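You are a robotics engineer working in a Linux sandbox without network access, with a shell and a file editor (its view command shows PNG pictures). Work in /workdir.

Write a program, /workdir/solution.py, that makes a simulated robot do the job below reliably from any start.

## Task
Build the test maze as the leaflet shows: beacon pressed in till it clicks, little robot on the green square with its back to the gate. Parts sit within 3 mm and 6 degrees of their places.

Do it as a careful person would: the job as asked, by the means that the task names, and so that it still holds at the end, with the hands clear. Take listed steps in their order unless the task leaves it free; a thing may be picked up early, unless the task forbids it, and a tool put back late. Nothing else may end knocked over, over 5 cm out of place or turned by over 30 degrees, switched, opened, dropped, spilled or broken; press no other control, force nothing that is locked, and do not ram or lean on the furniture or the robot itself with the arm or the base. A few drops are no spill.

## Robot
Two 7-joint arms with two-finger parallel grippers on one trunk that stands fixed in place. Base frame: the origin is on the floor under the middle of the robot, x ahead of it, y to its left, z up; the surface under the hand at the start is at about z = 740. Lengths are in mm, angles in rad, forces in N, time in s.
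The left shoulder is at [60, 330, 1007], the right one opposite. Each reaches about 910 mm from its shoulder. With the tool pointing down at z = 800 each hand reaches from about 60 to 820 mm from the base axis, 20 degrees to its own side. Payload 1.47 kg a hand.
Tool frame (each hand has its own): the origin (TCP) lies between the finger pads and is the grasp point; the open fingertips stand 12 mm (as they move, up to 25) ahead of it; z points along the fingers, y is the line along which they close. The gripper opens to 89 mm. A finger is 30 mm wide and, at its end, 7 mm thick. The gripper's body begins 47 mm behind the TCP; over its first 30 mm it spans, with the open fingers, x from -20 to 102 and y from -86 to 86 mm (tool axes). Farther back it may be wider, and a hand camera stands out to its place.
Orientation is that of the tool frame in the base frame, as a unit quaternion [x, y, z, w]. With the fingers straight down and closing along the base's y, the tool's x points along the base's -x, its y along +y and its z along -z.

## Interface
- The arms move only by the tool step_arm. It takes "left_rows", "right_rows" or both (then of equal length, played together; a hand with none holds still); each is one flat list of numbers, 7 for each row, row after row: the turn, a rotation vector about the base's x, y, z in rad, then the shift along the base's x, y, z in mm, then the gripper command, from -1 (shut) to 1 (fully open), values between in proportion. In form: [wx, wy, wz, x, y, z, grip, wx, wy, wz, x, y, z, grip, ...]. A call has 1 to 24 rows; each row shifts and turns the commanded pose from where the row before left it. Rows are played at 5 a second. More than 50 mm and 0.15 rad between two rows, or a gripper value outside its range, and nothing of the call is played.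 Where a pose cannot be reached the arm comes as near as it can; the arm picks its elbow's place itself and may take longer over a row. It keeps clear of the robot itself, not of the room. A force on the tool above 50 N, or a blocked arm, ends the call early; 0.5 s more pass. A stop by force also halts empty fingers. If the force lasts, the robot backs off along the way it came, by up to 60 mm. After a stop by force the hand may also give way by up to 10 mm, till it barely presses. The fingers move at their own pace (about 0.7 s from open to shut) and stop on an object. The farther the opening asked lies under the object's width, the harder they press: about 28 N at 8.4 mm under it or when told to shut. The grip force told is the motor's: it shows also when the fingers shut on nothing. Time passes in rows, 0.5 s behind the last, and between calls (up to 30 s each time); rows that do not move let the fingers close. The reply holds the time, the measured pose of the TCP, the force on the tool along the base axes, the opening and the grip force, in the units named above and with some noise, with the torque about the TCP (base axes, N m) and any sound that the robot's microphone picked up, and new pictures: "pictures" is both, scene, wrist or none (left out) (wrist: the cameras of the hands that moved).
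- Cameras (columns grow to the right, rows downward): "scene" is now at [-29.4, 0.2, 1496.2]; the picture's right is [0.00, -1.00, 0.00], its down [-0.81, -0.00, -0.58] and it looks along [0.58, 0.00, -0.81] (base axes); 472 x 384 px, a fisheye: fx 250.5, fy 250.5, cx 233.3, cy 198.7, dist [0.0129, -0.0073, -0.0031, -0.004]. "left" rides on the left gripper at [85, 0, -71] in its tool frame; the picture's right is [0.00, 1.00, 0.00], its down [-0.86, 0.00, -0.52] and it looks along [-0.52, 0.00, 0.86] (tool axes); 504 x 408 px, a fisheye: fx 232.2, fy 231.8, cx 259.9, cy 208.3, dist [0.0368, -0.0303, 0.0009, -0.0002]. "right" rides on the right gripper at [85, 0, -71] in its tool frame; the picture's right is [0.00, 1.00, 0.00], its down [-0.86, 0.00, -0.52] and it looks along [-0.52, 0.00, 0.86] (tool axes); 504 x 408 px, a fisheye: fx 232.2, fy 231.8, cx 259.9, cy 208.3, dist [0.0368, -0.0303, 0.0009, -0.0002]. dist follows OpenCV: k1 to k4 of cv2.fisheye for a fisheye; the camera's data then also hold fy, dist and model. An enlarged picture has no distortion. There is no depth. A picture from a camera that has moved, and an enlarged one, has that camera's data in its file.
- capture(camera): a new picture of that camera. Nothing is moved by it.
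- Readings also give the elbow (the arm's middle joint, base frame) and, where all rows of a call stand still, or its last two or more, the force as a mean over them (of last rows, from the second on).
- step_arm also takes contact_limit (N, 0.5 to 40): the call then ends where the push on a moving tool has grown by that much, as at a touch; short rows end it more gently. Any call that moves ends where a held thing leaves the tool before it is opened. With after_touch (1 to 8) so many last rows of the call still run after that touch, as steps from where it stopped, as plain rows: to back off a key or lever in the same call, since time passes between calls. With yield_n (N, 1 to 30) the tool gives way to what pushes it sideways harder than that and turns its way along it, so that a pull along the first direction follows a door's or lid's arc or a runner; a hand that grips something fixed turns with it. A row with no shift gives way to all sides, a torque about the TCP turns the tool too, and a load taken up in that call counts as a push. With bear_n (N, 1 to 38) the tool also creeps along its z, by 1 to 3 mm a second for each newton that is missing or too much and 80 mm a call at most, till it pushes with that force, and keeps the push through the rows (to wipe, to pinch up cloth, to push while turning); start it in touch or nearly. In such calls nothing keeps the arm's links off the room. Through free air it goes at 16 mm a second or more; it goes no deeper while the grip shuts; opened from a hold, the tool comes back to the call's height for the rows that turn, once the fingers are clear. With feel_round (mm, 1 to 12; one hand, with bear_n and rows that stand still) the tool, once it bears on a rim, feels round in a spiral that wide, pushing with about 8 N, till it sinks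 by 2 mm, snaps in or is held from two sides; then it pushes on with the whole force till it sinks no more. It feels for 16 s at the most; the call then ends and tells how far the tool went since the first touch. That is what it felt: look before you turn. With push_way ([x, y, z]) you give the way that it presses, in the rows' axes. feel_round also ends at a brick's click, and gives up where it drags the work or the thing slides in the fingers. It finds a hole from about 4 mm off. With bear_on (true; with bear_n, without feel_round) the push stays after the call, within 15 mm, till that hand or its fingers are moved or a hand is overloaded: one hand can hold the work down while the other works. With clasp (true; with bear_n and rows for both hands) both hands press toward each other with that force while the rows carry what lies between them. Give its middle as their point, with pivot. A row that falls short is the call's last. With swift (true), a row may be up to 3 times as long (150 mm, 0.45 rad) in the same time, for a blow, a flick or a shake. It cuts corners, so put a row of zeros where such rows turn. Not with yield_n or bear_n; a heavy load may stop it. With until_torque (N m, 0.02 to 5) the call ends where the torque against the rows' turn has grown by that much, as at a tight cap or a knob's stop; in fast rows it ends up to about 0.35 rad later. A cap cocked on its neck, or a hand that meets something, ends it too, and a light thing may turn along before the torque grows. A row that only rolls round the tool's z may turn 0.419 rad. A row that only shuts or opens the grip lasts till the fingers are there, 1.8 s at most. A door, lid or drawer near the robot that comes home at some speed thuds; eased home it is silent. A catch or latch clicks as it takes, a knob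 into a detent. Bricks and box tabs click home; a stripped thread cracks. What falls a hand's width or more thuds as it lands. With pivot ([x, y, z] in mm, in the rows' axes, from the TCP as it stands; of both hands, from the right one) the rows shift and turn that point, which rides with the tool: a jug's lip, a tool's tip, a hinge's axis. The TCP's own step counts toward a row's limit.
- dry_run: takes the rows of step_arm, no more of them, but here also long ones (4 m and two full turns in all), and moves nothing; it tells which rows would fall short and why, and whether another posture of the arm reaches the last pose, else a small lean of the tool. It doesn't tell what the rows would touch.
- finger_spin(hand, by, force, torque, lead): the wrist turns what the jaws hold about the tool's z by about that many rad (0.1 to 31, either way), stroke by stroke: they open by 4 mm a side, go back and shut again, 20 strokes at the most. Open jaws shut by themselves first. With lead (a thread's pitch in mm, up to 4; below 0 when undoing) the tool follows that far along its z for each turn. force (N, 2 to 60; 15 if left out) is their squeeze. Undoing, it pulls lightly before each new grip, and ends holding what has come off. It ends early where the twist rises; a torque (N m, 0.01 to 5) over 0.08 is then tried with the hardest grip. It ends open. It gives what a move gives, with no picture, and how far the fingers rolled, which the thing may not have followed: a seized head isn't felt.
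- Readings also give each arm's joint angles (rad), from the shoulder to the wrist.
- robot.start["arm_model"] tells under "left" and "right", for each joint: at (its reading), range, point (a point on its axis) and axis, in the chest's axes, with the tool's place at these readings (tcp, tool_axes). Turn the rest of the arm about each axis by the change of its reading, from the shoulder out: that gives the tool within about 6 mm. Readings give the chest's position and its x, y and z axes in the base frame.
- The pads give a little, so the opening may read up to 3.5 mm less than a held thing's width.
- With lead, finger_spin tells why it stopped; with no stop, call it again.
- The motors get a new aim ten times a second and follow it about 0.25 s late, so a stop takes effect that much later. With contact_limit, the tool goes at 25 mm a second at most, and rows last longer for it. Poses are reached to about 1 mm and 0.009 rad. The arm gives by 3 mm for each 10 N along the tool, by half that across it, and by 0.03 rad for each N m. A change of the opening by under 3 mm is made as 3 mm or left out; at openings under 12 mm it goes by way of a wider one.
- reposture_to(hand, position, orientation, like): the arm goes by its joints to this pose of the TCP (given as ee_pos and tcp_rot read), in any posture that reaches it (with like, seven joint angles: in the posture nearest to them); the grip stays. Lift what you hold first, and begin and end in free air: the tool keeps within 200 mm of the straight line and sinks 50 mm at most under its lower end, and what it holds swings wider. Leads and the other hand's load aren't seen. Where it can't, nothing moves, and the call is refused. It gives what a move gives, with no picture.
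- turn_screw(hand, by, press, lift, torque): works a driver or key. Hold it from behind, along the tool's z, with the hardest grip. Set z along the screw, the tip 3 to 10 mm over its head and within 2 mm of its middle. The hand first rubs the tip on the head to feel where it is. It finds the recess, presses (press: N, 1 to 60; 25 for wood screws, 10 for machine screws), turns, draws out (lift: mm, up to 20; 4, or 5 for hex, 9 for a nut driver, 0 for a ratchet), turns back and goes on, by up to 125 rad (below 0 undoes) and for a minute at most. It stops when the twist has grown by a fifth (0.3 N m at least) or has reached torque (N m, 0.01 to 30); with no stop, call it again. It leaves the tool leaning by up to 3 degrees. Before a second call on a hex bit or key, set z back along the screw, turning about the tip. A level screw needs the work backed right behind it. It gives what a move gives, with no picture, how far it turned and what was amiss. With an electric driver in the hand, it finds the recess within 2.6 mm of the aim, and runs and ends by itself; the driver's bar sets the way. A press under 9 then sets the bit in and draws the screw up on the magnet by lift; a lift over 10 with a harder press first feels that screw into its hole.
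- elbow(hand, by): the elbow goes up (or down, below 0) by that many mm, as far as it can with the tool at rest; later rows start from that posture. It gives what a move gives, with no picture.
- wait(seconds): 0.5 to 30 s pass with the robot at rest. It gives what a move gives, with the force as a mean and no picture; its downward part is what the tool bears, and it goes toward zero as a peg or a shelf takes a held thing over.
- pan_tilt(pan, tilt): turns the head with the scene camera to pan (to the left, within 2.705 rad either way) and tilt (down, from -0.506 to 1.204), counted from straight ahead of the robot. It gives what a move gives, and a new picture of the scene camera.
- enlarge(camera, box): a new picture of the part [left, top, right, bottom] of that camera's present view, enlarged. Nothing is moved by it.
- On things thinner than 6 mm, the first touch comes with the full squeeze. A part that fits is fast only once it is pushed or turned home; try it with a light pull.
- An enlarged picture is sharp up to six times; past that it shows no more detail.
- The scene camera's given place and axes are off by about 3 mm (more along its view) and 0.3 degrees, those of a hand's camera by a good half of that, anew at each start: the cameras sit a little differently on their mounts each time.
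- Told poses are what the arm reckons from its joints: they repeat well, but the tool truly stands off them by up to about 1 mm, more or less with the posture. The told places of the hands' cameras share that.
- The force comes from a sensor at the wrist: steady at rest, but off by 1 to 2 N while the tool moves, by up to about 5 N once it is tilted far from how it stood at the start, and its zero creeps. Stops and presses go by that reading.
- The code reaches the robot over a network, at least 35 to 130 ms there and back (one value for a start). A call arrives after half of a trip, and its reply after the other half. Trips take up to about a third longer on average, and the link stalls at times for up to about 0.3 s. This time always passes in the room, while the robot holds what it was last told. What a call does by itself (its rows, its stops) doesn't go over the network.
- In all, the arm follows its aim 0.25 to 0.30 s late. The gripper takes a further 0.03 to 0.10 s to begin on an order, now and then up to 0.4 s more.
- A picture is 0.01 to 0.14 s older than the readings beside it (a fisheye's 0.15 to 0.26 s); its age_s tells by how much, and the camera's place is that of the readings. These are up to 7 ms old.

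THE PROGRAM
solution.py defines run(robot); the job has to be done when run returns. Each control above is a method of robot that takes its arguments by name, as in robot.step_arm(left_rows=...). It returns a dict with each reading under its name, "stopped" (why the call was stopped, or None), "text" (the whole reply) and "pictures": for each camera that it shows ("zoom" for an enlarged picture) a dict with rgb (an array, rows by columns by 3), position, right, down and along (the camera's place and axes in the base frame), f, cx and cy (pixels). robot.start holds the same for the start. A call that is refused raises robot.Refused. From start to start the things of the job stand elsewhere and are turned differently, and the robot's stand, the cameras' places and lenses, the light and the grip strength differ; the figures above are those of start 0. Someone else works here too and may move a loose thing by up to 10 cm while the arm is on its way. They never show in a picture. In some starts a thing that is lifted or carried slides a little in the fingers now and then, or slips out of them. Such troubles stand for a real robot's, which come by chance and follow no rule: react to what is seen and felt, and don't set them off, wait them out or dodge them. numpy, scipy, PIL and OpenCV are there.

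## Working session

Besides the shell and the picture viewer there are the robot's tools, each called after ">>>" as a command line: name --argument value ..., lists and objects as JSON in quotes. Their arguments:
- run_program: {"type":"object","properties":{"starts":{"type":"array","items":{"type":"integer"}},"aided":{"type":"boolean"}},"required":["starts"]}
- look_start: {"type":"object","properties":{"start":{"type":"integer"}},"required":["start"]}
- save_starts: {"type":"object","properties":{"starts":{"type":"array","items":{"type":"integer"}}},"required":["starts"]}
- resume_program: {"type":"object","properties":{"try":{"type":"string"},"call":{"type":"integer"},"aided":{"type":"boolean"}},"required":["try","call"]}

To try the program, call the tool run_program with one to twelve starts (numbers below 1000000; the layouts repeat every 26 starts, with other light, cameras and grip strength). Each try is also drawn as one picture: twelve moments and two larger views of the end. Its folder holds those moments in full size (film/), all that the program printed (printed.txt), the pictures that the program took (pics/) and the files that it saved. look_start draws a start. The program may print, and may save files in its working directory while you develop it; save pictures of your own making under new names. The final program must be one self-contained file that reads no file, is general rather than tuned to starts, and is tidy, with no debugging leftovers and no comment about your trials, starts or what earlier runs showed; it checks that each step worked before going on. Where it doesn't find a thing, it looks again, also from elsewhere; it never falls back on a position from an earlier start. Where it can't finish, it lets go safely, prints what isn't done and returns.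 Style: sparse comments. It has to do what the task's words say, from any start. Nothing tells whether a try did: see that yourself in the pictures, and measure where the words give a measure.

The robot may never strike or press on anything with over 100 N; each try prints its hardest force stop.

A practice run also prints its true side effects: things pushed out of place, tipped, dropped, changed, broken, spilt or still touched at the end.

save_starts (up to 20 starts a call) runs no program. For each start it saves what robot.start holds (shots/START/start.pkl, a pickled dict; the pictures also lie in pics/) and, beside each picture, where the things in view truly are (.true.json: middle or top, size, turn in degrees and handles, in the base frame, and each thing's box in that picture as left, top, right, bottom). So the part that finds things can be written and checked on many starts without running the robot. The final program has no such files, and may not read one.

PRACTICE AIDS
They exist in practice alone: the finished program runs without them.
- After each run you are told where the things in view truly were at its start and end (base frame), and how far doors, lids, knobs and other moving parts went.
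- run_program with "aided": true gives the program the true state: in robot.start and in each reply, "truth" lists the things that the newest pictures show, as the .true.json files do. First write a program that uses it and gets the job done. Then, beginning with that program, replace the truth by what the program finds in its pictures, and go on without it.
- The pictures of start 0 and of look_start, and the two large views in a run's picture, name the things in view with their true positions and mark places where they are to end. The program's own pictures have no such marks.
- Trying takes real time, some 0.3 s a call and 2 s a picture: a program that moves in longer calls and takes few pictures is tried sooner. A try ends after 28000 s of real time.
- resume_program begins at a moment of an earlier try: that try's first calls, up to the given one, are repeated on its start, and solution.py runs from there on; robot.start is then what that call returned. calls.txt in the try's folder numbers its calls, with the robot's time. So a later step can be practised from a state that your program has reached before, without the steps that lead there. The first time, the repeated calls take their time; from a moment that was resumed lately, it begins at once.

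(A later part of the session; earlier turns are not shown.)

```bash
cd /workdir && cat src/30_vision.py src/40_arm.py
```

```text
# ---------------------------------------------------------------- pictures

def blur(image, sigma):
    return cv2.GaussianBlur(image, (0, 0), sigma)


def grown(mask, pixels):
    return cv2.dilate(mask, cv2.getStructuringElement(cv2.MORPH_ELLIPSE, (2 * pixels + 1,) * 2))


def sample(image, uv):
    uv = uv.astype(np.float32)
    return cv2.remap(image, uv[..., 0], uv[..., 1], cv2.INTER_LINEAR, borderMode=cv2.BORDER_REPLICATE)


def colour_maps(image):
    """How well each pixel fits each colour, in a picture balanced so that the table is neutral."""
    hue, saturation, value = cv2.split(cv2.cvtColor(image + np.float32(0.01), cv2.COLOR_RGB2HSV))
    hue = np.where(hue > 300, hue - 360, hue)

    def band(a, b, c, d):
        return np.minimum(ramp(hue, a, b), ramp(hue, d, c))

    lit = ramp(value, 0.05, 0.09)
    maps = [band(-20, 5, 70, 95) * ramp(saturation, 0.05, 0.14) * ramp(saturation, 0.52, 0.42),
            band(-30, -18, 13, 19) * ramp(saturation, 0.33, 0.48),
            band(72, 88, 150, 175) * ramp(saturation, 0.22, 0.35),
            band(36, 41, 58, 68) * ramp(saturation, 0.5, 0.7),
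            band(11, 16, 28, 34) * ramp(saturation, 0.72, 0.84),
            band(185, 200, 240, 260) * ramp(saturation, 0.2, 0.38),
            band(18, 24, 40, 46) * ramp(saturation, 0.38, 0.48) * ramp(saturation, 0.92, 0.8)]
    return np.dstack([m * lit for m in maps] + [ramp(value, 0.3, 0.2)]).astype(np.float32)


class View:
    """A pinhole picture. `known` marks, colour by colour, what things already found account for."""

    def __init__(self, image, pose, focal, centre, valid=None, known=None):
        self.image, self.pose, self.focal, self.centre = image, pose, focal, np.array(centre, float)
        self.size = np.array(image.shape[1::-1])
        self.valid = np.ones(image.shape[:2], np.float32) if valid is None else valid
        self.known = np.zeros(image.shape[:2] + (PLAIN + 1,), np.uint8) if known is None else known
        self.hand, self.floor = [], None

    @property
    def eye(self):
        return self.pose[:3, 3]

    @property
    def matrix(self):
        K = np.array([[self.focal, 0, self.centre[0]], [0, self.focal, self.centre[1]], [0, 0, 1]])
        return K @ inverse(self.pose)[:3]

    def project(self, points):
        p = points @ self.matrix[:, :3].T + self.matrix[:, 3]
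        return p[..., :2] / np.maximum(p[..., 2:], 1)

    def rays(self, uv):
        xy = (np.asarray(uv, float) - self.centre) / self.focal
        return np.concatenate([xy, np.ones_like(xy[..., :1])], -1) @ self.pose[:3, :3].T

    def on_level(self, uv, z):
        rays = self.rays(uv)
        return self.eye + rays * (z - self.eye[2]) / np.minimum(rays[..., 2:], -0.05)

    def grain(self, point):
        """Millimetres to the pixel at a point."""
        return max((point - self.eye) @ self.pose[:3, 2], 1) / self.focal

    def shows(self, points, margin=0):
        uv = self.project(points)
        inside = ((uv >= margin) & (uv <= self.size - 1 - margin)).all(-1)
        u, v = np.moveaxis(np.clip(uv, 0, self.size - 1).astype(int), -1, 0)
        return inside & (self.valid[v, u] > 0.5)

    def patch(self, point, radius, grain):
        """The surroundings of a point at about that many millimetres to the pixel."""
        own = self.grain(point)
        stretch = norm(point - self.eye) / (own * self.focal)
        middle, reach = self.project(point), 1.15 * radius * stretch / own + 3
        low = np.clip(middle - reach, 0, self.size).astype(int)
        high = np.clip(middle + reach, 0, self.size).astype(int)
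        scale = min(1.0, own / grain)
        if ((high - low) * scale).min() < 6:
            return None

        def cut(image):
            image = np.ascontiguousarray(image[low[1]:high[1], low[0]:high[0]])
            layers = [cv2.resize(c, None, fx=scale, fy=scale, interpolation=cv2.INTER_AREA) for c in cv2.split(image)]
            return cv2.merge(layers)

        patch = View(cut(self.image), self.pose, self.focal * scale, (self.centre - low + 0.5) * scale - 0.5,
                     cut(self.valid), cut(self.known))
        patch.hand, patch.floor = self.hand, self.floor
        return patch

    def mark(self, things, margin=1.5):
        """Notes which colours these things put where."""
        for thing in things:
            layers = {}
            for solid in thing.shape.solids:
                for corners, normal, colour in solid.faces:
                    corners = apply(thing.pose, corners)
                    ahead = ((corners - self.eye) @ self.pose[:3, 2]).min() > 5
                    if ahead and (self.eye - corners[0]) @ thing.pose[:3, :3] @ normal > 0:
                        colour = PLAIN if thing.kind == 'leaflet' else colour
                        layers.setdefault(colour, []).append(np.clip(self.project(corners), -9e3, 9e3))
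            pixels = int(np.clip(round(margin / self.grain(thing.middle)), 1, 12))
            for colour, outlines in layers.items():
                points = np.vstack(outlines)
                low = np.clip(points.min(0) - pixels - 1, 0, self.size).astype(int)
                high = np.clip(points.max(0) + pixels + 2, 0, self.size).astype(int)
                if (high > low).all():
                    layer = np.zeros((high - low)[::-1], np.uint8)
                    for outline in outlines:
                        cv2.fillConvexPoly(layer, np.round((outline - low) * 8).astype(np.int32), 255, shift=3)
                    self.known[low[1]:high[1], low[0]:high[0], colour] |= grown(layer, pixels)
        known = self.known[::4, ::4]
        ground = (known[..., DARK] > 0) & (known.sum(2) == 255) & (self.valid[::4, ::4] > 0.5)
        if ground.sum() > 50:
            self.floor = np.percentile(self.image[::4, ::4][ground].mean(1), 80)

    def evidence(self):
        """Per colour: +1 where it shows unexplained, 0 where a known thing may hide it, else -1.

        Two more layers hold the strength and the doubled direction of unexplained edges."""
        image = blur(self.image, 0.7)
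        colours, known = colour_maps(image), self.known.astype(np.float32) / 255
        unsure = 0.0
        if self.floor:
            unsure = known[..., DARK] * colours[..., GREY] * ramp(image.mean(2) / self.floor, 1.7, 1.3)
            colours[..., GREY] -= unsure
        explained = np.maximum((colours * known[..., :PLAIN])[..., :WOOD].max(2), known[..., PLAIN])
        explained = np.maximum(explained, known[..., GREY] * (1 - colours[..., RED:WOOD].max(2)))
        fresh = colours[..., :DARK] * (1 - known[..., :DARK]) * (1 - known[..., PLAIN:])
        faces = fresh - (1 - colours[..., :DARK]) * (1 - explained[..., None])
        faces[..., GREY] = np.minimum(faces[..., GREY] + 0.7 * unsure, fresh[..., GREY])
        root = np.sqrt(image)
        gx, gy = cv2.Sobel(root, -1, 1, 0) / 8, cv2.Sobel(root, -1, 0, 1) / 8
        xx, yy, xy = (gx * gx).mean(2), (gy * gy).mean(2), (gx * gy).mean(2)
        gain = 1 / (np.maximum(xx + yy, 0.5 * grown(xx + yy, 1)) + 0.012 ** 2) * (1 - explained)
        edges = np.dstack([(xx - yy) * gain, 2 * xy * gain])
        return np.dstack([faces, edges]) * self.valid[..., None]


def mosaic(tiles, level, xs, ys, grain):
    """Pictures from one place, joined into one that looks straight down."""
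    eye = tiles[0].eye
    pose = frame(eye, np.array([-Y, -X, -Z]).T)
    size = int((ys[1] - ys[0]) / grain), int((xs[1] - xs[0]) / grain)
    whole = View(np.zeros(size[::-1] + (3,), np.float32), pose, (eye[2] - level) / grain,
                 ((ys[1] - eye[1]) / grain, (xs[1] - eye[0]) / grain))
    total = np.zeros(size[::-1], np.float32)
    for tile in tiles:
        warp = whole.matrix[:, :3] @ np.linalg.inv(tile.matrix[:, :3])
        u, v = (np.minimum(np.arange(n), np.arange(n)[::-1]).astype(np.float32) for n in tile.size)
        weight = cv2.warpPerspective(np.outer(v, u) * (tile.focal / 1000) ** 3, warp, size).astype(np.float32)
        whole.image += cv2.warpPerspective(tile.image, warp, size) * weight[..., None]
        total += weight
    whole.image /= total[..., None] + 1e-9
    whole.valid = cv2.erode((total > 0).astype(np.float32), np.ones((9, 9)))
    whole.hand = tiles[0].hand
    return whole


# ---------------------------------------------------------------- fitting shapes to pictures

def blocked(points, eye, planes, slack):
    """Which points convex solids, grown by slack, hide from the eye."""
    if not len(planes) or not len(points):
        return np.zeros(len(points), bool)
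    normals = planes[..., :3].reshape(-1, 3).T.astype(np.float32)
    start = (points.astype(np.float32) @ normals).reshape(len(points), *planes.shape[:2]) + planes[..., 3] - slack
    end = planes[..., :3] @ eye + planes[..., 3] - slack
    with np.errstate(divide='ignore', invalid='ignore'):
        t = start / (start - end)
    enter = np.where(start > 0, np.where(end < 0, t, 2), 0).max(2)
    leave = np.where((start <= 0) & (end > 0), t, 1).min(2)
    return (enter < leave).any(1)


def box_planes(boxes, halves):
    normals = np.concatenate([boxes[:, :3, :3], -boxes[:, :3, :3]], 2).transpose(0, 2, 1)
    offsets = -(normals @ boxes[:, :3, 3:])[..., 0] - np.tile(halves, 2)
    return np.concatenate([normals, offsets[..., None]], 2)


def in_sight(shape, pose, points, view, others):
    """Which of a shape's points are seen, past itself, the hand and other things."""
    world = apply(pose, points)
    seen = view.shows(world, 3)
    boxes, halves = boxes_in(list(others) + view.hand)
    middle = apply(pose, shape.middle[None])[0]
    line = view.eye - middle
    along = np.clip((boxes[:, :3, 3] - middle) @ line / (line @ line), 0, 1)
    near = norm(middle + along[:, None] * line - boxes[:, :3, 3]) < shape.radius + norm(halves)
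    towards = world[seen] + 2.0 * unit(view.eye - world[seen])
    seen[seen] = ~blocked(towards, view.eye, box_planes(boxes[near], halves[near]), 0.3)
    seen[seen] = ~blocked(points[seen], apply(inverse(pose), view.eye[None])[0], shape.planes, -0.02)
    return seen


def outline(edges, eyes):
    """Which edge samples show as lines from each eye: creases and silhouettes."""
    left, right = (eyes @ edges[:, k:k + 3].T > (edges[:, :3] * edges[:, k:k + 3]).sum(1) for k in (6, 9))
    sharp = (edges[:, 6:9] * edges[:, 9:12]).sum(1) < 0.75
    return (left ^ right) | (left & right & sharp)


def thinned(rows, weights, count):
    """About `count` of the rows, drawn evenly by weight, and the weight each stands for."""
    if len(rows) <= count:
        return rows, weights
    marks = (np.arange(count) + 0.5) / count * weights.sum()
    order = np.argsort((np.arange(len(rows)) * 0.618034) % 1)
    return rows[order[np.searchsorted(np.cumsum(weights[order]), marks)]], np.full(count, weights.sum() / count)


class Matcher:
    """Rates poses of a shape near a point against some views."""
    COLOUR_WEIGHT = np.array([0.6, 3, 1.5, 1.5, 2.5, 1.5, 1])
    EDGE_WEIGHT = 3.0

    def __init__(self, views, point, radius, grain):
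        patches = [view.patch(point, radius, grain) for view in views]
        self.layers = [(p, np.pad(p.evidence(), ((1, 1), (1, 1), (0, 0)))) for p in patches if p is not None]
        self.samples, self.local = [], False

    def choose(self, shape, count, pose=None, others=()):
        """Picks the samples to use; with a pose, those seen at that pose."""
        self.samples, self.local = [], pose is not None
        for view, _ in self.layers:
            spots, edges = shape.spots, shape.edges
            if pose is not None:
                eye = apply(inverse(pose), view.eye[None])
                spots = spots[((eye - spots[:, :3]) * spots[:, 3:6]).sum(1) > 0]
                edges = edges[outline(edges, eye)[0]]
                spots = spots[in_sight(shape, pose, spots[:, :3], view, others)]
                edges = edges[in_sight(shape, pose, edges[:, :3], view, others)]
            weights = spots[:, 6] * self.COLOUR_WEIGHT[spots[:, 7].astype(int)]
            self.samples.append(thinned(spots, weights, count) + thinned(edges, edges[:, 12], count))
        return self

    def rate(self, poses):
        """The score of each pose, and the most that it could have scored."""
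        score, most = np.zeros(len(poses)), np.full(len(poses), 1e-9)
        for (view, maps), (spots, areas, edges, lengths) in zip(self.layers, self.samples):
            M = (view.matrix @ poses).astype(np.float32)
            eyes = apply(inverse(poses), view.eye[None])[:, 0]

            def locate(points):
                p = M[..., :3] @ points.T.astype(np.float32) + M[..., 3:]
                u, v = p[:, 0] / p[:, 2], p[:, 1] / p[:, 2]
                column = np.clip(u + 1.5, 0, maps.shape[1] - 1).astype(np.intp)
                row = np.clip(v + 1.5, 0, maps.shape[0] - 1).astype(np.intp)
                return u, v, (row * maps.shape[1] + column) * maps.shape[2]

            facing = eyes @ spots[:, 3:6].T - (spots[:, :3] * spots[:, 3:6]).sum(1)
            weights = np.maximum(facing / norm(eyes)[:, None], 0) * areas
            score += (maps.take(locate(spots[:, :3])[2] + spots[:, 7].astype(np.intp)) * weights).sum(1)
            most += weights.sum(1)
            u, v, index = locate(edges[:, :3])
            d = M[..., :3] @ edges[:, 3:6].T.astype(np.float32)
            du, dv = d[:, 0] - u * d[:, 2], d[:, 1] - v * d[:, 2]
            square = du * du + dv * dv + 1e-6
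            response = (maps.take(index + DARK) * (dv * dv - du * du) - maps.take(index + DARK + 1) * 2 * du * dv) / square
            weights = outline(edges, eyes) * lengths * np.minimum(np.sqrt(square) / view.focal, 1) * self.EDGE_WEIGHT
            score += (response * weights).sum(1)
            most += weights.sum(1)
        return score, most

    def best(self, poses):
        return poses[self.ranking(poses)]

    def ranking(self, poses):
        score, most = np.hstack([self.rate(poses[i:i + 2000]) for i in range(0, len(poses) + 1, 2000)])
        return np.argsort(-score / most if self.local else -score)

    def climb(self, shape, pose, spread, rounds=5, count=150, axes=np.eye(3)):
        """Cross-entropy search about a pose; spread is in mm and degrees along the given axes."""
        about = apply(pose, shape.middle[None])[0]
        mean, deviation = np.zeros(6), np.array(spread, float) * np.repeat([1, np.pi / 180], 3)
        basis = np.kron(np.eye(2), axes).T
        for _ in range(rounds):
            steps = mean + RNG.standard_normal((count, 6)) * deviation
            steps[0] = mean
            best = steps[self.ranking(nudged(pose, steps @ basis, about))[:count // 12]]
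            mean, deviation = best.mean(0), 0.7 * best.std(0) + 0.25 * deviation
        return nudged(pose, mean @ basis, about)


def edge_offsets(view, points, tangents, reach):
    """How far from each point, across its edge, the picture has one; and how much to trust that."""
    uv = view.project(points)
    along = unit(view.project(points + 0.1 * tangents) - uv)
    across = along[:, ::-1] * (1, -1)
    steps = np.arange(-reach - 1.5, reach + 1.6, 0.5)
    lines = uv[:, None] + steps[:, None] * across[:, None]
    profile = sum(sample(view.smooth, lines + k * along[:, None]) for k in (-1.5, 0, 1.5)) / 3
    slope = norm(profile[:, 2:] - profile[:, :-2]) / np.sqrt(3)
    before, peak, after = slope[:, :-2], slope[:, 1:-1], slope[:, 2:]
    offsets = steps[2:-2] + 0.25 * (before - after) / np.minimum(before - 2 * peak + after, -1e-9)
    strength = peak ** 2 / (peak ** 2 + 0.012 ** 2) * (peak >= before) * (peak > after)
    choice = (strength * np.exp(-0.5 * np.minimum((offsets / (0.6 * reach)) ** 2, 50))).argmax(1)
    rows = np.arange(len(uv))
    return uv, across, np.clip(offsets[rows, choice], -reach, reach), strength[rows, choice]


def refine(shape, pose, views, others, prior, spread, axes=np.eye(3), about=None, reach=1.5):
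    """Fits a shape's edges to the views' edges, held to a prior pose. Gives the pose and the share that fits."""
    if about is None:
        about = apply(prior, shape.middle[None])[0]
    stiffness = np.kron(np.eye(2), axes).T / (np.array(spread) * np.repeat([1, np.pi / 180], 3))[:, None]
    sets = []
    for view in views:
        edges = shape.edges[outline(shape.edges, apply(inverse(pose), view.eye[None]))[0]]
        edges = edges[in_sight(shape, pose, edges[:, :3], view, others)]
        if len(edges) >= 6:
            if not hasattr(view, 'smooth'):
                view.smooth = blur(view.image, 0.8)
            sets.append((view, edges))
    share = 0.0
    for distance in (reach, reach, 0.7 * reach, 0.5 * reach, 0.4, 0.3, 0.3) if sets else ():
        rows, values, fits = [], [], []
        for view, edges in sets:
            points = apply(pose, edges[:, :3])
            grain = view.grain(points.mean(0))
            pixels = max(distance / grain, 1.5)
            uv, across, offset, strength = edge_offsets(view, points, edges[:, 3:6] @ pose[:3, :3].T, round(2 * pixels) / 2)
            slope = np.stack([((view.project(points + 0.01 * e) - uv) * across).sum(1) * 100 for e in np.eye(3)], 1)
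            weight = np.sqrt(strength / (1 + (2.5 * offset / pixels) ** 2)) / max(1.0, 0.25 / grain)
            rows.append(np.hstack([slope, np.cross(points - about, slope)]) * weight[:, None])
            values.append(offset * weight)
            fits.append((abs(offset) < max(0.8, 0.3 / grain)) * (strength > 0.4))
        change = pose @ inverse(prior)
        error = np.r_[apply(change, about[None])[0] - about, rotvec(change[:3, :3])]
        A, b = np.vstack(rows + [stiffness]), np.concatenate(values + [-stiffness @ error])
        pose = nudged(pose, np.linalg.solve(A.T @ A, A.T @ b), about)
        share = np.concatenate(fits).mean()
    return pose, share


# ---------------------------------------------------------------- the arm and the hand

UPPER, FORE, WRIST = np.array([52.5, 0, 293]), np.array([-77.5, 0, 342.5]), np.array([-76, 0, 246.8])
FULL_OPEN = 89.0


def spin(axis, angles):
    c, s = np.cos(angles), np.sin(angles)
    R = np.zeros(np.shape(angles) + (3, 3))
    i, j = (axis + 1) % 3, (axis + 2) % 3
    R[..., axis, axis], R[..., i, i], R[..., j, j], R[..., j, i], R[..., i, j] = 1, c, c, s, -s
    return R


def wrapped(angles):
    return (angles + np.pi) % (2 * np.pi) - np.pi


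class Arm:
    """Kinematics of one arm. The left arm's roll joints count the other way round."""

    def __init__(self, hand, start):
        model = start['arm_model'][hand]
        self.side = 1 if hand == 'left' else -1
        self.signs = np.array([-self.side, 1] * 3 + [-self.side])
        self.shoulder = np.array(model['point'][0]) + start['chest position']
        self.low, self.high = np.array(model['range']).T

    def chain(self, joints):
        """The tool's pose, and each joint's axis and a point on it."""
        q = joints * self.signs
        R, p = np.eye(3), np.broadcast_to(self.shoulder, q.shape[:-1] + (3,))
        axes, points = [], []
        for i, link in enumerate((None, None, UPPER, FORE, None, WRIST, None)):
            axis = 1 if i % 2 else 2
            R = R @ spin(axis, q[..., i])
            axes.append(R[..., axis] * self.signs[i])
            points.append(p)
            if link is not None:
                p = p + R @ link
        return frame(p, R @ spin(2, np.pi)), np.stack(axes, -2), np.stack(points, -2)

    def tool(self, joints):
        return self.chain(joints)[0]

    def margin(self, joints):
        """How far a posture is from the joints' limits, from stretched and from folded."""
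        limits = np.minimum(joints - self.low, self.high - joints).min(-1)
        return np.minimum(limits, np.minimum(joints[..., 3] - 0.42, 2.95 - joints[..., 3]))

    def postures(self, tools):
        """The best posture for each tool pose and its cost, which is infinite out of reach."""
        q7 = np.linspace(-2.85, 2.85, 77)
        R6 = tools[:, None, :3, :3] @ spin(2, -np.pi - q7)
        reach = tools[:, None, :3, 3] - R6 @ WRIST - self.shoulder
        length, pivot = norm(reach), R6[..., 1]
        cosine = (length ** 2 - UPPER @ UPPER - FORE @ FORE) / (2 * norm(UPPER) * norm(FORE))
        q4 = np.arccos(np.clip(cosine, -1, 1)) + np.arctan2(UPPER[0], UPPER[2]) - np.arctan2(FORE[0], FORE[2])
        local = spin(1, -q4) @ UPPER + FORE
        flat = reach - (reach * pivot).sum(-1, keepdims=True) * pivot
        share = local[..., 2] / norm(flat)
        possible = (abs(cosine) < 1) & (abs(share) < 1)
        rest = np.sqrt(np.maximum(1 - share ** 2, 0))
        options, costs = [], []
        for swing in (-1, 1):
            forearm = unit(flat) * share[..., None] + swing * rest[..., None] * np.cross(pivot, unit(flat))
            across = unit((reach - local[..., 2:] * forearm) * np.sign(local[..., :1]))
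            R4 = np.stack([across, np.cross(forearm, across), forearm], -1)
            R3, wrist = R4 @ spin(1, -q4), np.swapaxes(R4, -1, -2) @ R6
            q5 = np.arctan2(-wrist[..., 0, 1], wrist[..., 1, 1])
            q6 = np.arctan2(-wrist[..., 2, 0], wrist[..., 2, 2])
            elbow = R3 @ UPPER
            for flip in (-1, 1):
                q = np.stack([np.arctan2(flip * R3[..., 1, 2], flip * R3[..., 0, 2]),
                              flip * np.arccos(np.clip(R3[..., 2, 2], -1, 1)),
                              np.arctan2(flip * R3[..., 2, 1], -flip * R3[..., 2, 0]),
                              q4, q5, q6, np.broadcast_to(q7, q4.shape)], -1) * self.signs
                margin = self.margin(q)
                cost = (0.12 * q[..., 0] ** 2 + 0.25 * q[..., 2] ** 2 + 0.12 * q[..., 4] ** 2 + 0.03 * q[..., 6] ** 2
                        + 3 * ramp(margin, 0.55, 0.15) ** 2 + 0.8 * ramp(q6, 0.35, -0.3)
                        + 2 * ramp(elbow[..., 2], 150, -100))
                options.append(q)
                costs.append(np.where(possible & (margin > 0.15) & (elbow[..., 2] > -50), cost, np.inf))
        options, costs = np.concatenate(options, 1), np.concatenate(costs, 1)
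        best, rows = costs.argmin(1), np.arange(len(tools))
        return options[rows, best], costs[rows, best]

    def follow(self, joints, tools, steps=8):
        """Where the joints go when the tool moves straight to other poses; and whether it gets there."""
        start = self.tool(joints)
        shift, spin_by = difference(tools, start)
        fine = np.ones(len(joints), bool)
        for share in np.r_[np.arange(1, steps + 1) / steps, 1, 1]:
            aim = frame(start[:, :3, 3] + share * shift, rotation(share * spin_by) @ start[:, :3, :3])
            tool, axes, points = self.chain(joints)
            J = np.concatenate([np.cross(axes, tool[:, None, :3, 3] - points) / 300, axes], -1)
            offset, twist = difference(aim, tool)
            error = np.concatenate([offset / 300, twist], -1)[..., None]
            change = (J @ np.linalg.solve(np.swapaxes(J, 1, 2) @ J + 1e-4 * np.eye(6), error))[..., 0]
            joints = joints + np.clip(change, -0.3, 0.3)
            fine &= self.margin(joints) > 0.1
        return joints, fine & (norm(difference(tools, self.tool(joints))[0]) < 0.5)

    def spheres(self, joints):
        """Centres and radii of spheres that cover the arm from the elbow to the flange."""
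        tool, _, points = self.chain(joints)
        elbow, wrist = points[..., 3, :], points[..., 4, :]
        flange = [tool[..., :3, 3] - back * tool[..., :3, 2] for back in (185, 225, 260)]
        centres = [elbow + share * (wrist - elbow) for share in (0, 0.25, 0.5, 0.75, 1)] + flange
        centres.append((wrist + flange[-1]) / 2)
        return np.stack(centres, -2), np.array([75, 90, 80, 75, 70, 48, 50, 52, 60])


def fingertip(width):
    """How far the fingertips stand ahead of the grasp point."""
    return np.sqrt(55 ** 2 - (width / 2 - 9) ** 2) - 30.04


PAD_LENGTH, PAD_HALF = 38.0, 15.5
HAND_BODY = [(span(23), span(52), (-85, -46)), (span(32), span(52), (-125, -85)), (span(38), span(48), (-170, -125)),
             ((-58, -33), span(18), (-126, -84)), ((72, 103), span(23), (-102, -60)), ((30, 80), span(16), (-130, -84))]


def hand_boxes(width):
    """Boxes that cover the hand at an opening; the first two are the pads."""
    y, tip = width / 2, fingertip(width)
    finger = [(span(PAD_HALF), (y, y + 7), (tip - PAD_LENGTH, tip)),
              (span(9), (y + 7, y + 13.5), (tip - 42, tip - 7.5)),
              (span(15.5), (y + 2, y + 20), (tip - 58, tip - 38)),
              (span(7.5), (y + 12, y + 33), (tip - 75, tip - 50)),
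              (span(7.5), (y + 25, max(y + 42, 62)), (tip - 100, tip - 64))]
    return boxes_of(*[(x, np.multiply(ys, s), z) for x, ys, z in finger for s in (-1, 1)], *HAND_BODY)


class Hand:
    """The parts of the hand that hide things from its camera."""
    kind = 'hand'

    def __init__(self, pose, width):
        self.pose, self.shape = pose, self
        self.boxes, self.halves = (part[:11] for part in hand_boxes(width))
        self.middle = pose[:3, 3]

    @property
    def solids(self):
        extents = self.boxes[:, :3, 3, None] + self.halves[..., None] * (-1, 1)
        return [block(*extent, PLAIN) for extent in extents]
```

```bash
cd /workdir && cat src/45_scene.py src/50_rig.py
```

```text
# ---------------------------------------------------------------- what stands on the table

WALL_RESTS = [np.eye(4), turn(X, 90), turn(X, 180), turn(Y, 90)]
RESTS = {'post': [np.eye(4), turn(Y, 90), turn(Y, 180)], 'wall': WALL_RESTS, 'gate': WALL_RESTS[:2] + WALL_RESTS[3:],
         'beacon': [np.eye(4), turn(Y, 90)],
         'robot': [np.eye(4), turn(X, 107), turn(X, -107), turn(Y, -90), turn(Y, 113)]}
SHOWN_BY = {GREY: ('post', 'wall'), RED: ('post', 'wall'), GREEN: ('gate',), YELLOW: ('beacon',), BLUE: ('robot',)}


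def balance(view):
    """Gains that make the table neutral; they are applied to the view."""
    pixels = np.log(view.image[(view.valid > 0.5) & (view.known.max(2) == 0)][::20] + 0.01)
    tints = pixels - pixels[:, 1:2]
    tint = np.median(tints, 0)
    for spread in (0.1, 0.06, 0.04):
        tint = np.median(tints[norm(tints - tint) <= max(spread, norm(tints - tint).min())], 0)
    gains = np.exp(-tint).astype(np.float32)
    view.image *= gains
    return gains


def locate(kind, views, poses, spread, others=()):
    """The best of these poses of a large thing, refined; None if it doesn't fit."""
    shape, places = SHAPES[kind], apply(poses, SHAPES[kind].middle[None])[:, 0]
    matcher = Matcher(views, places.mean(0), shape.radius + norm(np.ptp(places, axis=0)) / 2, 3.5)
    pose = matcher.choose(shape, 150, poses[len(poses) // 2]).best(poses)[0]
    matcher = Matcher(views, apply(pose, shape.middle[None])[0], shape.radius + 20, 1.5).choose(shape, 400, pose, others)
    pose = matcher.climb(shape, pose, (4, 4, 0, 0, 0, 2))
    pose, _ = refine(shape, pose, views, others, pose, spread, reach=2.5)
    score, most = matcher.rate(pose[None])
    return Thing(kind, pose) if score[0] > 0.35 * most[0] else None


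def lowest(kind, pose):
    return apply(pose, SHAPES[kind].corners)[..., 2].min(-1)


class Scene:
    """The fixtures and the parts, as last seen."""

    def __init__(self, board):
        self.board, self.fixtures, self.parts = board, [board], []
        self.table = board.pose[2, 3] - SLAB
        self.limits = np.array([(250, 1000), (-650, 650)])

    def things(self, *but):
        return [thing for thing in self.fixtures + self.parts if thing not in but]

    def fixture(self, kind):
        return next((thing for thing in self.fixtures if thing.kind == kind), None)

    def find_fixtures(self, views):
        x, y, _ = self.board.pose[:3, 3]
        for view in views:
            view.mark([self.board] + view.hand)
        grid = combinations(np.arange(160, 300, 5) + x, np.arange(-252, 253, 7) + y, [self.table + 5], range(-8, 9, 2))
        poses = frame(grid[:, :3]) @ turn(Z, grid[:, 3]) @ turn(Y, 30)
        found = [locate('leaflet', views, poses, (3, 3, 0.3, 0.05, 0.3, 2), self.fixtures)]
        for kind in ('wall holder', 'post holder'):
            grid = combinations(np.arange(-80, 81, 10) + x, np.arange(-420, 421, 7) + y, [self.table], range(-20, 21, 5))
            found.append(locate(kind, views, frame(grid[:, :3]) @ turn(Z, grid[:, 3]), (3, 3, 0.1, 0.03, 0.03, 2)))
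            for view in views:
                view.mark(filter(None, found), 3)
        self.fixtures = [self.board] + [thing for thing in found if thing]

    def find_edges(self, view):
        """Notes how far the table reaches to either side."""
        colours = colour_maps(blur(view.image, 2))
        plain = (colours.max(2) < 0.3) & (view.valid > 0.5)
        columns = np.flatnonzero(plain.sum(0) > 0.15 * len(plain))
        ends = view.on_level([(columns[-1], 0), (columns[0], 0)], self.table)[:, 1]
        self.limits[1] = ends + (10, -10)

    def support(self, points):
        """The height of what lies under each point."""
        heights = np.full(len(points), self.table)
        for thing in self.fixtures:
            if thing.kind != 'leaflet':
                box, half = thing.pose @ thing.shape.boxes[0], thing.shape.halves[0]
                over = (abs(apply(inverse(box), points)[:, :2]) < half[:2]).all(1)
                heights[over] = box[2, 3] + half[2]
        return heights

    def guesses(self, kind, colour, view, uv, count):
        """Resting poses of a part that put a spot of this colour on a pixel."""
        shape, rests = SHAPES[kind], np.array(RESTS[kind])
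        odds = np.r_[4, 4, np.ones(len(rests) - 2)] if kind != 'robot' else np.r_[6, np.ones(len(rests) - 1)]
        poses = turn(Z, RNG.uniform(0, 360, count)) @ rests[RNG.choice(len(rests), count, p=odds / odds.sum())]
        spots = shape.spots[shape.spots[:, 7] == colour]
        spots = spots[RNG.choice(len(spots), count, p=spots[:, 6] / spots[:, 6].sum())]
        offsets, normals = ((poses[:, :3, :3] @ spots[:, k:k + 3, None])[..., 0] for k in (0, 3))
        ray, heights = view.rays(uv), offsets[:, 2] - lowest(kind, poses)
        raised = RNG.choice([0, 6, SLAB], count, p=[0.7, 0.15, 0.15])
        poses[:, :3, 3] = view.eye + ray * ((self.table + raised + heights - view.eye[2]) / ray[2])[:, None] - offsets
        under = self.support(apply(poses, shape.middle[None])[:, 0]) - self.table
        return poses[(normals @ ray < 0.2) & ((raised > 0) == (under > 0))]

    def fit(self, kind, pose, views, spread, others):
        """A part fitted from a rough pose, with its score and the share of the most that it could score."""
        shape, part = SHAPES[kind], Thing(kind, pose)
        radius = shape.radius + 3 * spread[0]
        matcher = Matcher(views, part.middle, radius, 0.9)
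        if not matcher.layers:
            return part
        patches = [patch for patch in (view.patch(part.middle, radius, 0.2) for view in views) if patch]
        pose = matcher.choose(shape, 120, pose, others).climb(shape, pose, spread, 6, 200)
        pose, share = refine(shape, pose, patches, others, pose, (2, 2, 2, 3, 3, 5))
        level = self.resting(kind, pose, min(patches, key=lambda patch: patch.grain(part.middle)).eye)
        if level is not None:
            level = matcher.climb(shape, level, (1.5, 1.5, 0, 0, 0, 3), 4, 120)
            level, level_share = refine(shape, level, patches, others, level, (2, 2, 0.4, 0.1, 0.1, 5))
            propped = part_clearance(kind, level[None], others)[0] < 1.5
            if level_share > share - (0.03 if propped else 0.25):
                pose, share = level, level_share
        score, most = matcher.choose(shape, 250, pose, others).rate(pose[None])
        part.pose, part.score, part.quality = pose, score[0], (score[0] / most[0] + share) / 2
        part.share = share
        return part

    def resting(self, kind, pose, eye):
        """The pose laid level on the table as the eye would see it, if that changes it little."""
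        ups = [Z, unit(pose[2, :3] * (1, 1, 0))] if kind == 'beacon' else [Z, -Z, X, -X, Y, -Y]
        up = pose[:3, :3] @ max(ups, key=lambda u: pose[2, :3] @ u)
        middle = apply(pose, SHAPES[kind].middle[None])[0]
        level = nudged(pose, np.r_[0, 0, 0, np.cross(up, Z)], middle)
        gap, sight = lowest(kind, level) - self.table, eye - middle
        if up[2] > np.cos(np.radians(25)) and abs(gap) < 10:
            return shifted(level, -gap * sight / sight[2])
        return None

    def explain(self, colour, view, uv, views):
        """The part that best accounts for a colour at a pixel, if any does."""
        point = view.on_level(uv, self.table + 25)
        matcher, trials = Matcher(views, point, 95, 1.6), []
        for kind in SHOWN_BY[colour]:
            shape = SHAPES[kind]
            poses = matcher.choose(shape, 110).best(self.guesses(kind, colour, view, uv, 5000))
            for _ in range(3):
                if len(poses):
                    pose = matcher.climb(shape, poses[0], (3, 3, 2, 4, 4, 8), 5, 120)
                    trials.append((matcher.rate(pose[None])[0][0], kind, pose))
                    moves = norm(apply(poses, shape.middle[None])[:, 0] - apply(poses[0], shape.middle[None]))
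                    poses = poses[(moves > 8) | (poses[:, :3, 2] @ poses[0, :3, 2] < 0.8)]
        trials = sorted(trials, key=lambda trial: -trial[0])
        parts = [self.fit(kind, pose, views, (1.5, 1.5, 2, 4, 4, 4), self.things())
                 for score, kind, pose in trials[:3] if score > max(0, 0.7 * trials[0][0])]
        parts = [part for part in parts if part.quality > (0.5 if colour == GREY else 0.28) and self.plausible(part)]
        return max(parts, key=lambda part: part.score, default=None)

    def plausible(self, part):
        """Whether a part is over the table and isn't inside something else."""
        place = part.middle[:2]
        body = (part.pose @ part.shape.boxes[:1])[None]
        return (((self.limits[:, 0] < place) & (place < self.limits[:, 1])).all()
                and lowest(part.kind, part.pose) > self.table - 5
                and clearance(body, part.shape.halves[0], self.things(part))[0] > -5)

    def discover(self, views, held=()):
        """Adds parts for the colours that no known thing accounts for."""
        for view in views:
            view.known[:] = 0
            view.mark(self.things() + view.hand + list(held), 2.5)
        found, tried = [], []
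        for colours, least in (((BLUE, YELLOW, GREEN), 0.45), ((RED,), 0.6), ((RED,), 0.22), ((GREY,), 0.6)):
            for view in views:
                for colour, uv in self.peaks(view, colours, least):
                    point = view.on_level(uv, self.table + 25)
                    known = view.known[int(uv[1]), int(uv[0]), colour]
                    if known or any(norm(point - p) < 14 and c == colour and v is view for c, v, p in tried):
                        continue
                    tried.append((colour, view, point))
                    part = self.explain(colour, view, uv, views)
                    if part:
                        self.parts.append(part)
                        found.append(part)
                        for other in views:
                            other.mark([part], 2.5)
        return found

    def peaks(self, view, colours, least):
        """Pixels in the middle of unexplained patches of these colours, the strongest first."""
        centre = view.on_level(view.size / 2, self.table)
        coarse = view.patch(centre, 3000, 1.3)
        evidence, found = np.maximum(coarse.evidence(), 0), []
        grain = coarse.grain(centre)
        for colour in colours:
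            strength = blur(evidence[..., colour], 3.2 / grain) * (evidence[..., colour] > 0.5)
            for v, u in np.argwhere((strength > least) & (strength >= grown(strength, int(10 / grain)))):
                uv = (np.array([u, v]) - coarse.centre) * view.focal / coarse.focal + view.centre
                x, y, _ = view.on_level(uv, self.table + 15)
                if self.limits[0, 0] < x < self.limits[0, 1] and self.limits[1, 0] < y < self.limits[1, 1]:
                    found.append((strength[v, u], colour, np.clip(uv, 0, view.size - 1)))
        return [peak[1:] for peak in sorted(found, key=lambda peak: -peak[0])]


# ---------------------------------------------------------------- the robot

def camera_pose(picture):
    axes = np.array([picture['right'], picture['down'], picture['along']], float).T
    return frame(picture['position'], Rotation.from_matrix(axes).as_matrix())


def finger_outline(width):
    """The edges of the open fingers that the hand's camera sees against the background."""
    tip, half = fingertip(width), width / 2 + 0.45
    extents = [(span(15), (s * half, s * (half + 7.3)), (tip - PAD_LENGTH, tip)) for s in (-1, 1)]
    shape = Shape([block(*extent, DARK) for extent in extents], extents, spacing=1.0)
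    x, y, z = shape.edges[:, 0], abs(shape.edges[:, 1]) - half, shape.edges[:, 2] - tip
    inner = (y < 0.1) & (((x < -14.9) & (abs(z + 18) < 15)) | ((z > -0.1) & (abs(x) < 11)))
    shape.edges = shape.edges[inner | ((y > 7.2) & (x > 14.9) & (abs(z + 8) < 5))]
    return shape


class Rig:
    """The robot's latest readings, its cameras and its plain motions."""

    def __init__(self, robot):
        self.robot, self.now = robot, dict(robot.start)
        self.arms = {hand: Arm(hand, robot.start) for hand in HANDS}
        self.lenses = dict(robot.start['pictures'])
        self.mounts = {hand: inverse(self.tool(hand)) @ camera_pose(self.lenses[hand]) for hand in HANDS}
        self.corrections = {camera: np.eye(4) for camera in self.lenses}
        self.gains = {camera: np.ones(3, np.float32) for camera in self.lenses}
        self.openings = {hand: self.width(hand) for hand in HANDS}
        self.heard = ''

    def call(self, control, **arguments):
        reply = getattr(self.robot, control)(**arguments)
        self.now.update(reply)
        self.heard += ' ' + reply['text'].lower()
        return reply

    def tool(self, hand):
        return frame(self.now[hand + '_ee_pos'], Rotation.from_quat(self.now[hand + '_tcp_rot']).as_matrix())

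    def joints(self, hand):
        return np.array(self.now[hand + '_joint angles'], float)

    def width(self, hand):
        return float(self.now[hand + '_width'])

    def force(self, hand):
        return np.array(self.now[hand + '_wrist_force'], float)

    def aim_head(self, pan, tilt):
        self.lenses['scene'] = self.call('pan_tilt', pan=pan, tilt=tilt)['pictures']['scene']

    def camera(self, name):
        told = self.tool(name) @ self.mounts[name] if name in HANDS else camera_pose(self.lenses[name])
        return told @ self.corrections[name]

    def look(self, camera, points):
        """An enlarged picture that holds as many of the points as the camera can see."""
        lens = self.lenses[camera]
        p = apply(inverse(self.camera(camera)), points)
        p = np.clip(p[:, :2] / np.maximum(p[:, 2:], 1), (-1.8, -1.1), (1.8, 1.1))
        angle = np.arctan(norm(p))
        uv = unit(p) * (angle * np.polyval([*lens['dist'][::-1], 1], angle ** 2) * lens['f'])[:, None]
        uv += (lens['cx'], lens['cy'])
        size = np.array(lens['rgb'].shape[1::-1])
        low = np.clip(uv.min(0) - 3, 0, size - 40)
        high = np.clip(uv.max(0) + 3, low + 40, size)
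        picture = self.call('enlarge', camera=camera, box=[int(v) for v in (*low, *high)])['pictures']['zoom']
        view = View(picture['rgb'] * (self.gains[camera] / np.float32(255)),
                    camera_pose(picture) @ self.corrections[camera], picture['f'], (picture['cx'], picture['cy']))
        view.hand = [Hand(self.tool(camera), self.width(camera))] if camera in HANDS else []
        return view

    def correct(self, camera, seen, actual):
        """Corrects a camera's pose so that what it has at `seen` lies at `actual`."""
        pose = self.camera(camera)
        self.corrections[camera] = self.corrections[camera] @ inverse(pose) @ actual @ inverse(seen) @ pose

    def calibrate(self, hand):
        """Finds where a hand's camera truly sits, from the open fingers. Says whether they showed well."""
        tool, shape = self.tool(hand), finger_outline(self.width(hand))
        views = [self.look(hand, apply(tool, s.points + 5 * unit(s.points - s.points.mean(0)))) for s in shape.solids]
        for view in views:
            view.image, view.hand = np.sqrt(view.image), []
        matcher = Matcher(views, tool[:3, 3], 200, 0.5).choose(shape, 200, tool)
        camera = self.camera(hand)
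        tries = np.array([matcher.climb(shape, tool, (2, 2, 4, 0, 0, 0), 7, 400, camera[:3, :3]) for _ in range(3)])
        seen, share = refine(shape, tries[matcher.rate(tries)[0].argmax()], views, [], tool,
                             (2, 2, 4, 0.17, 0.17, 0.17), camera[:3, :3], camera[:3, 3], reach=1.0)
        if share > 0.75:
            self.correct(hand, seen, tool)
        return share > 0.75

    def step(self, hand, shift=(0, 0, 0), twist=(0, 0, 0), pace=40.0, rest=0, **options):
        """Shifts and turns a hand by at most `pace` mm a row. Gives why it was stopped, if it was."""
        count = int(max(1, np.ceil(norm(np.array(shift)) / pace), np.ceil(norm(np.array(twist)) / min(0.12, pace / 150))))
        grip = float(np.clip(2 * self.openings[hand] / FULL_OPEN - 1, -1, 1))
        rows = [[*(np.r_[twist, shift] / count).tolist(), grip]] * count + [[0.0] * 6 + [grip]] * rest
        for first in range(0, len(rows), 24):
            stopped = self.call('step_arm', **{hand + '_rows': sum(rows[first:first + 24], [])}, **options)['stopped']
            if stopped:
                return stopped
        return None

    def glide(self, hand, pose, **options):
        return self.step(hand, *difference(pose, self.tool(hand)), **options)

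    def grip(self, hand, opening):
        self.openings[hand] = opening
        self.step(hand, rest=2)

    def reposture(self, hand, joints):
        pose = self.arms[hand].tool(joints)
        self.call('reposture_to', hand=hand, position=pose[:3, 3].tolist(), like=joints.tolist(),
                  orientation=Rotation.from_matrix(pose[:3, :3]).as_quat().tolist())
```

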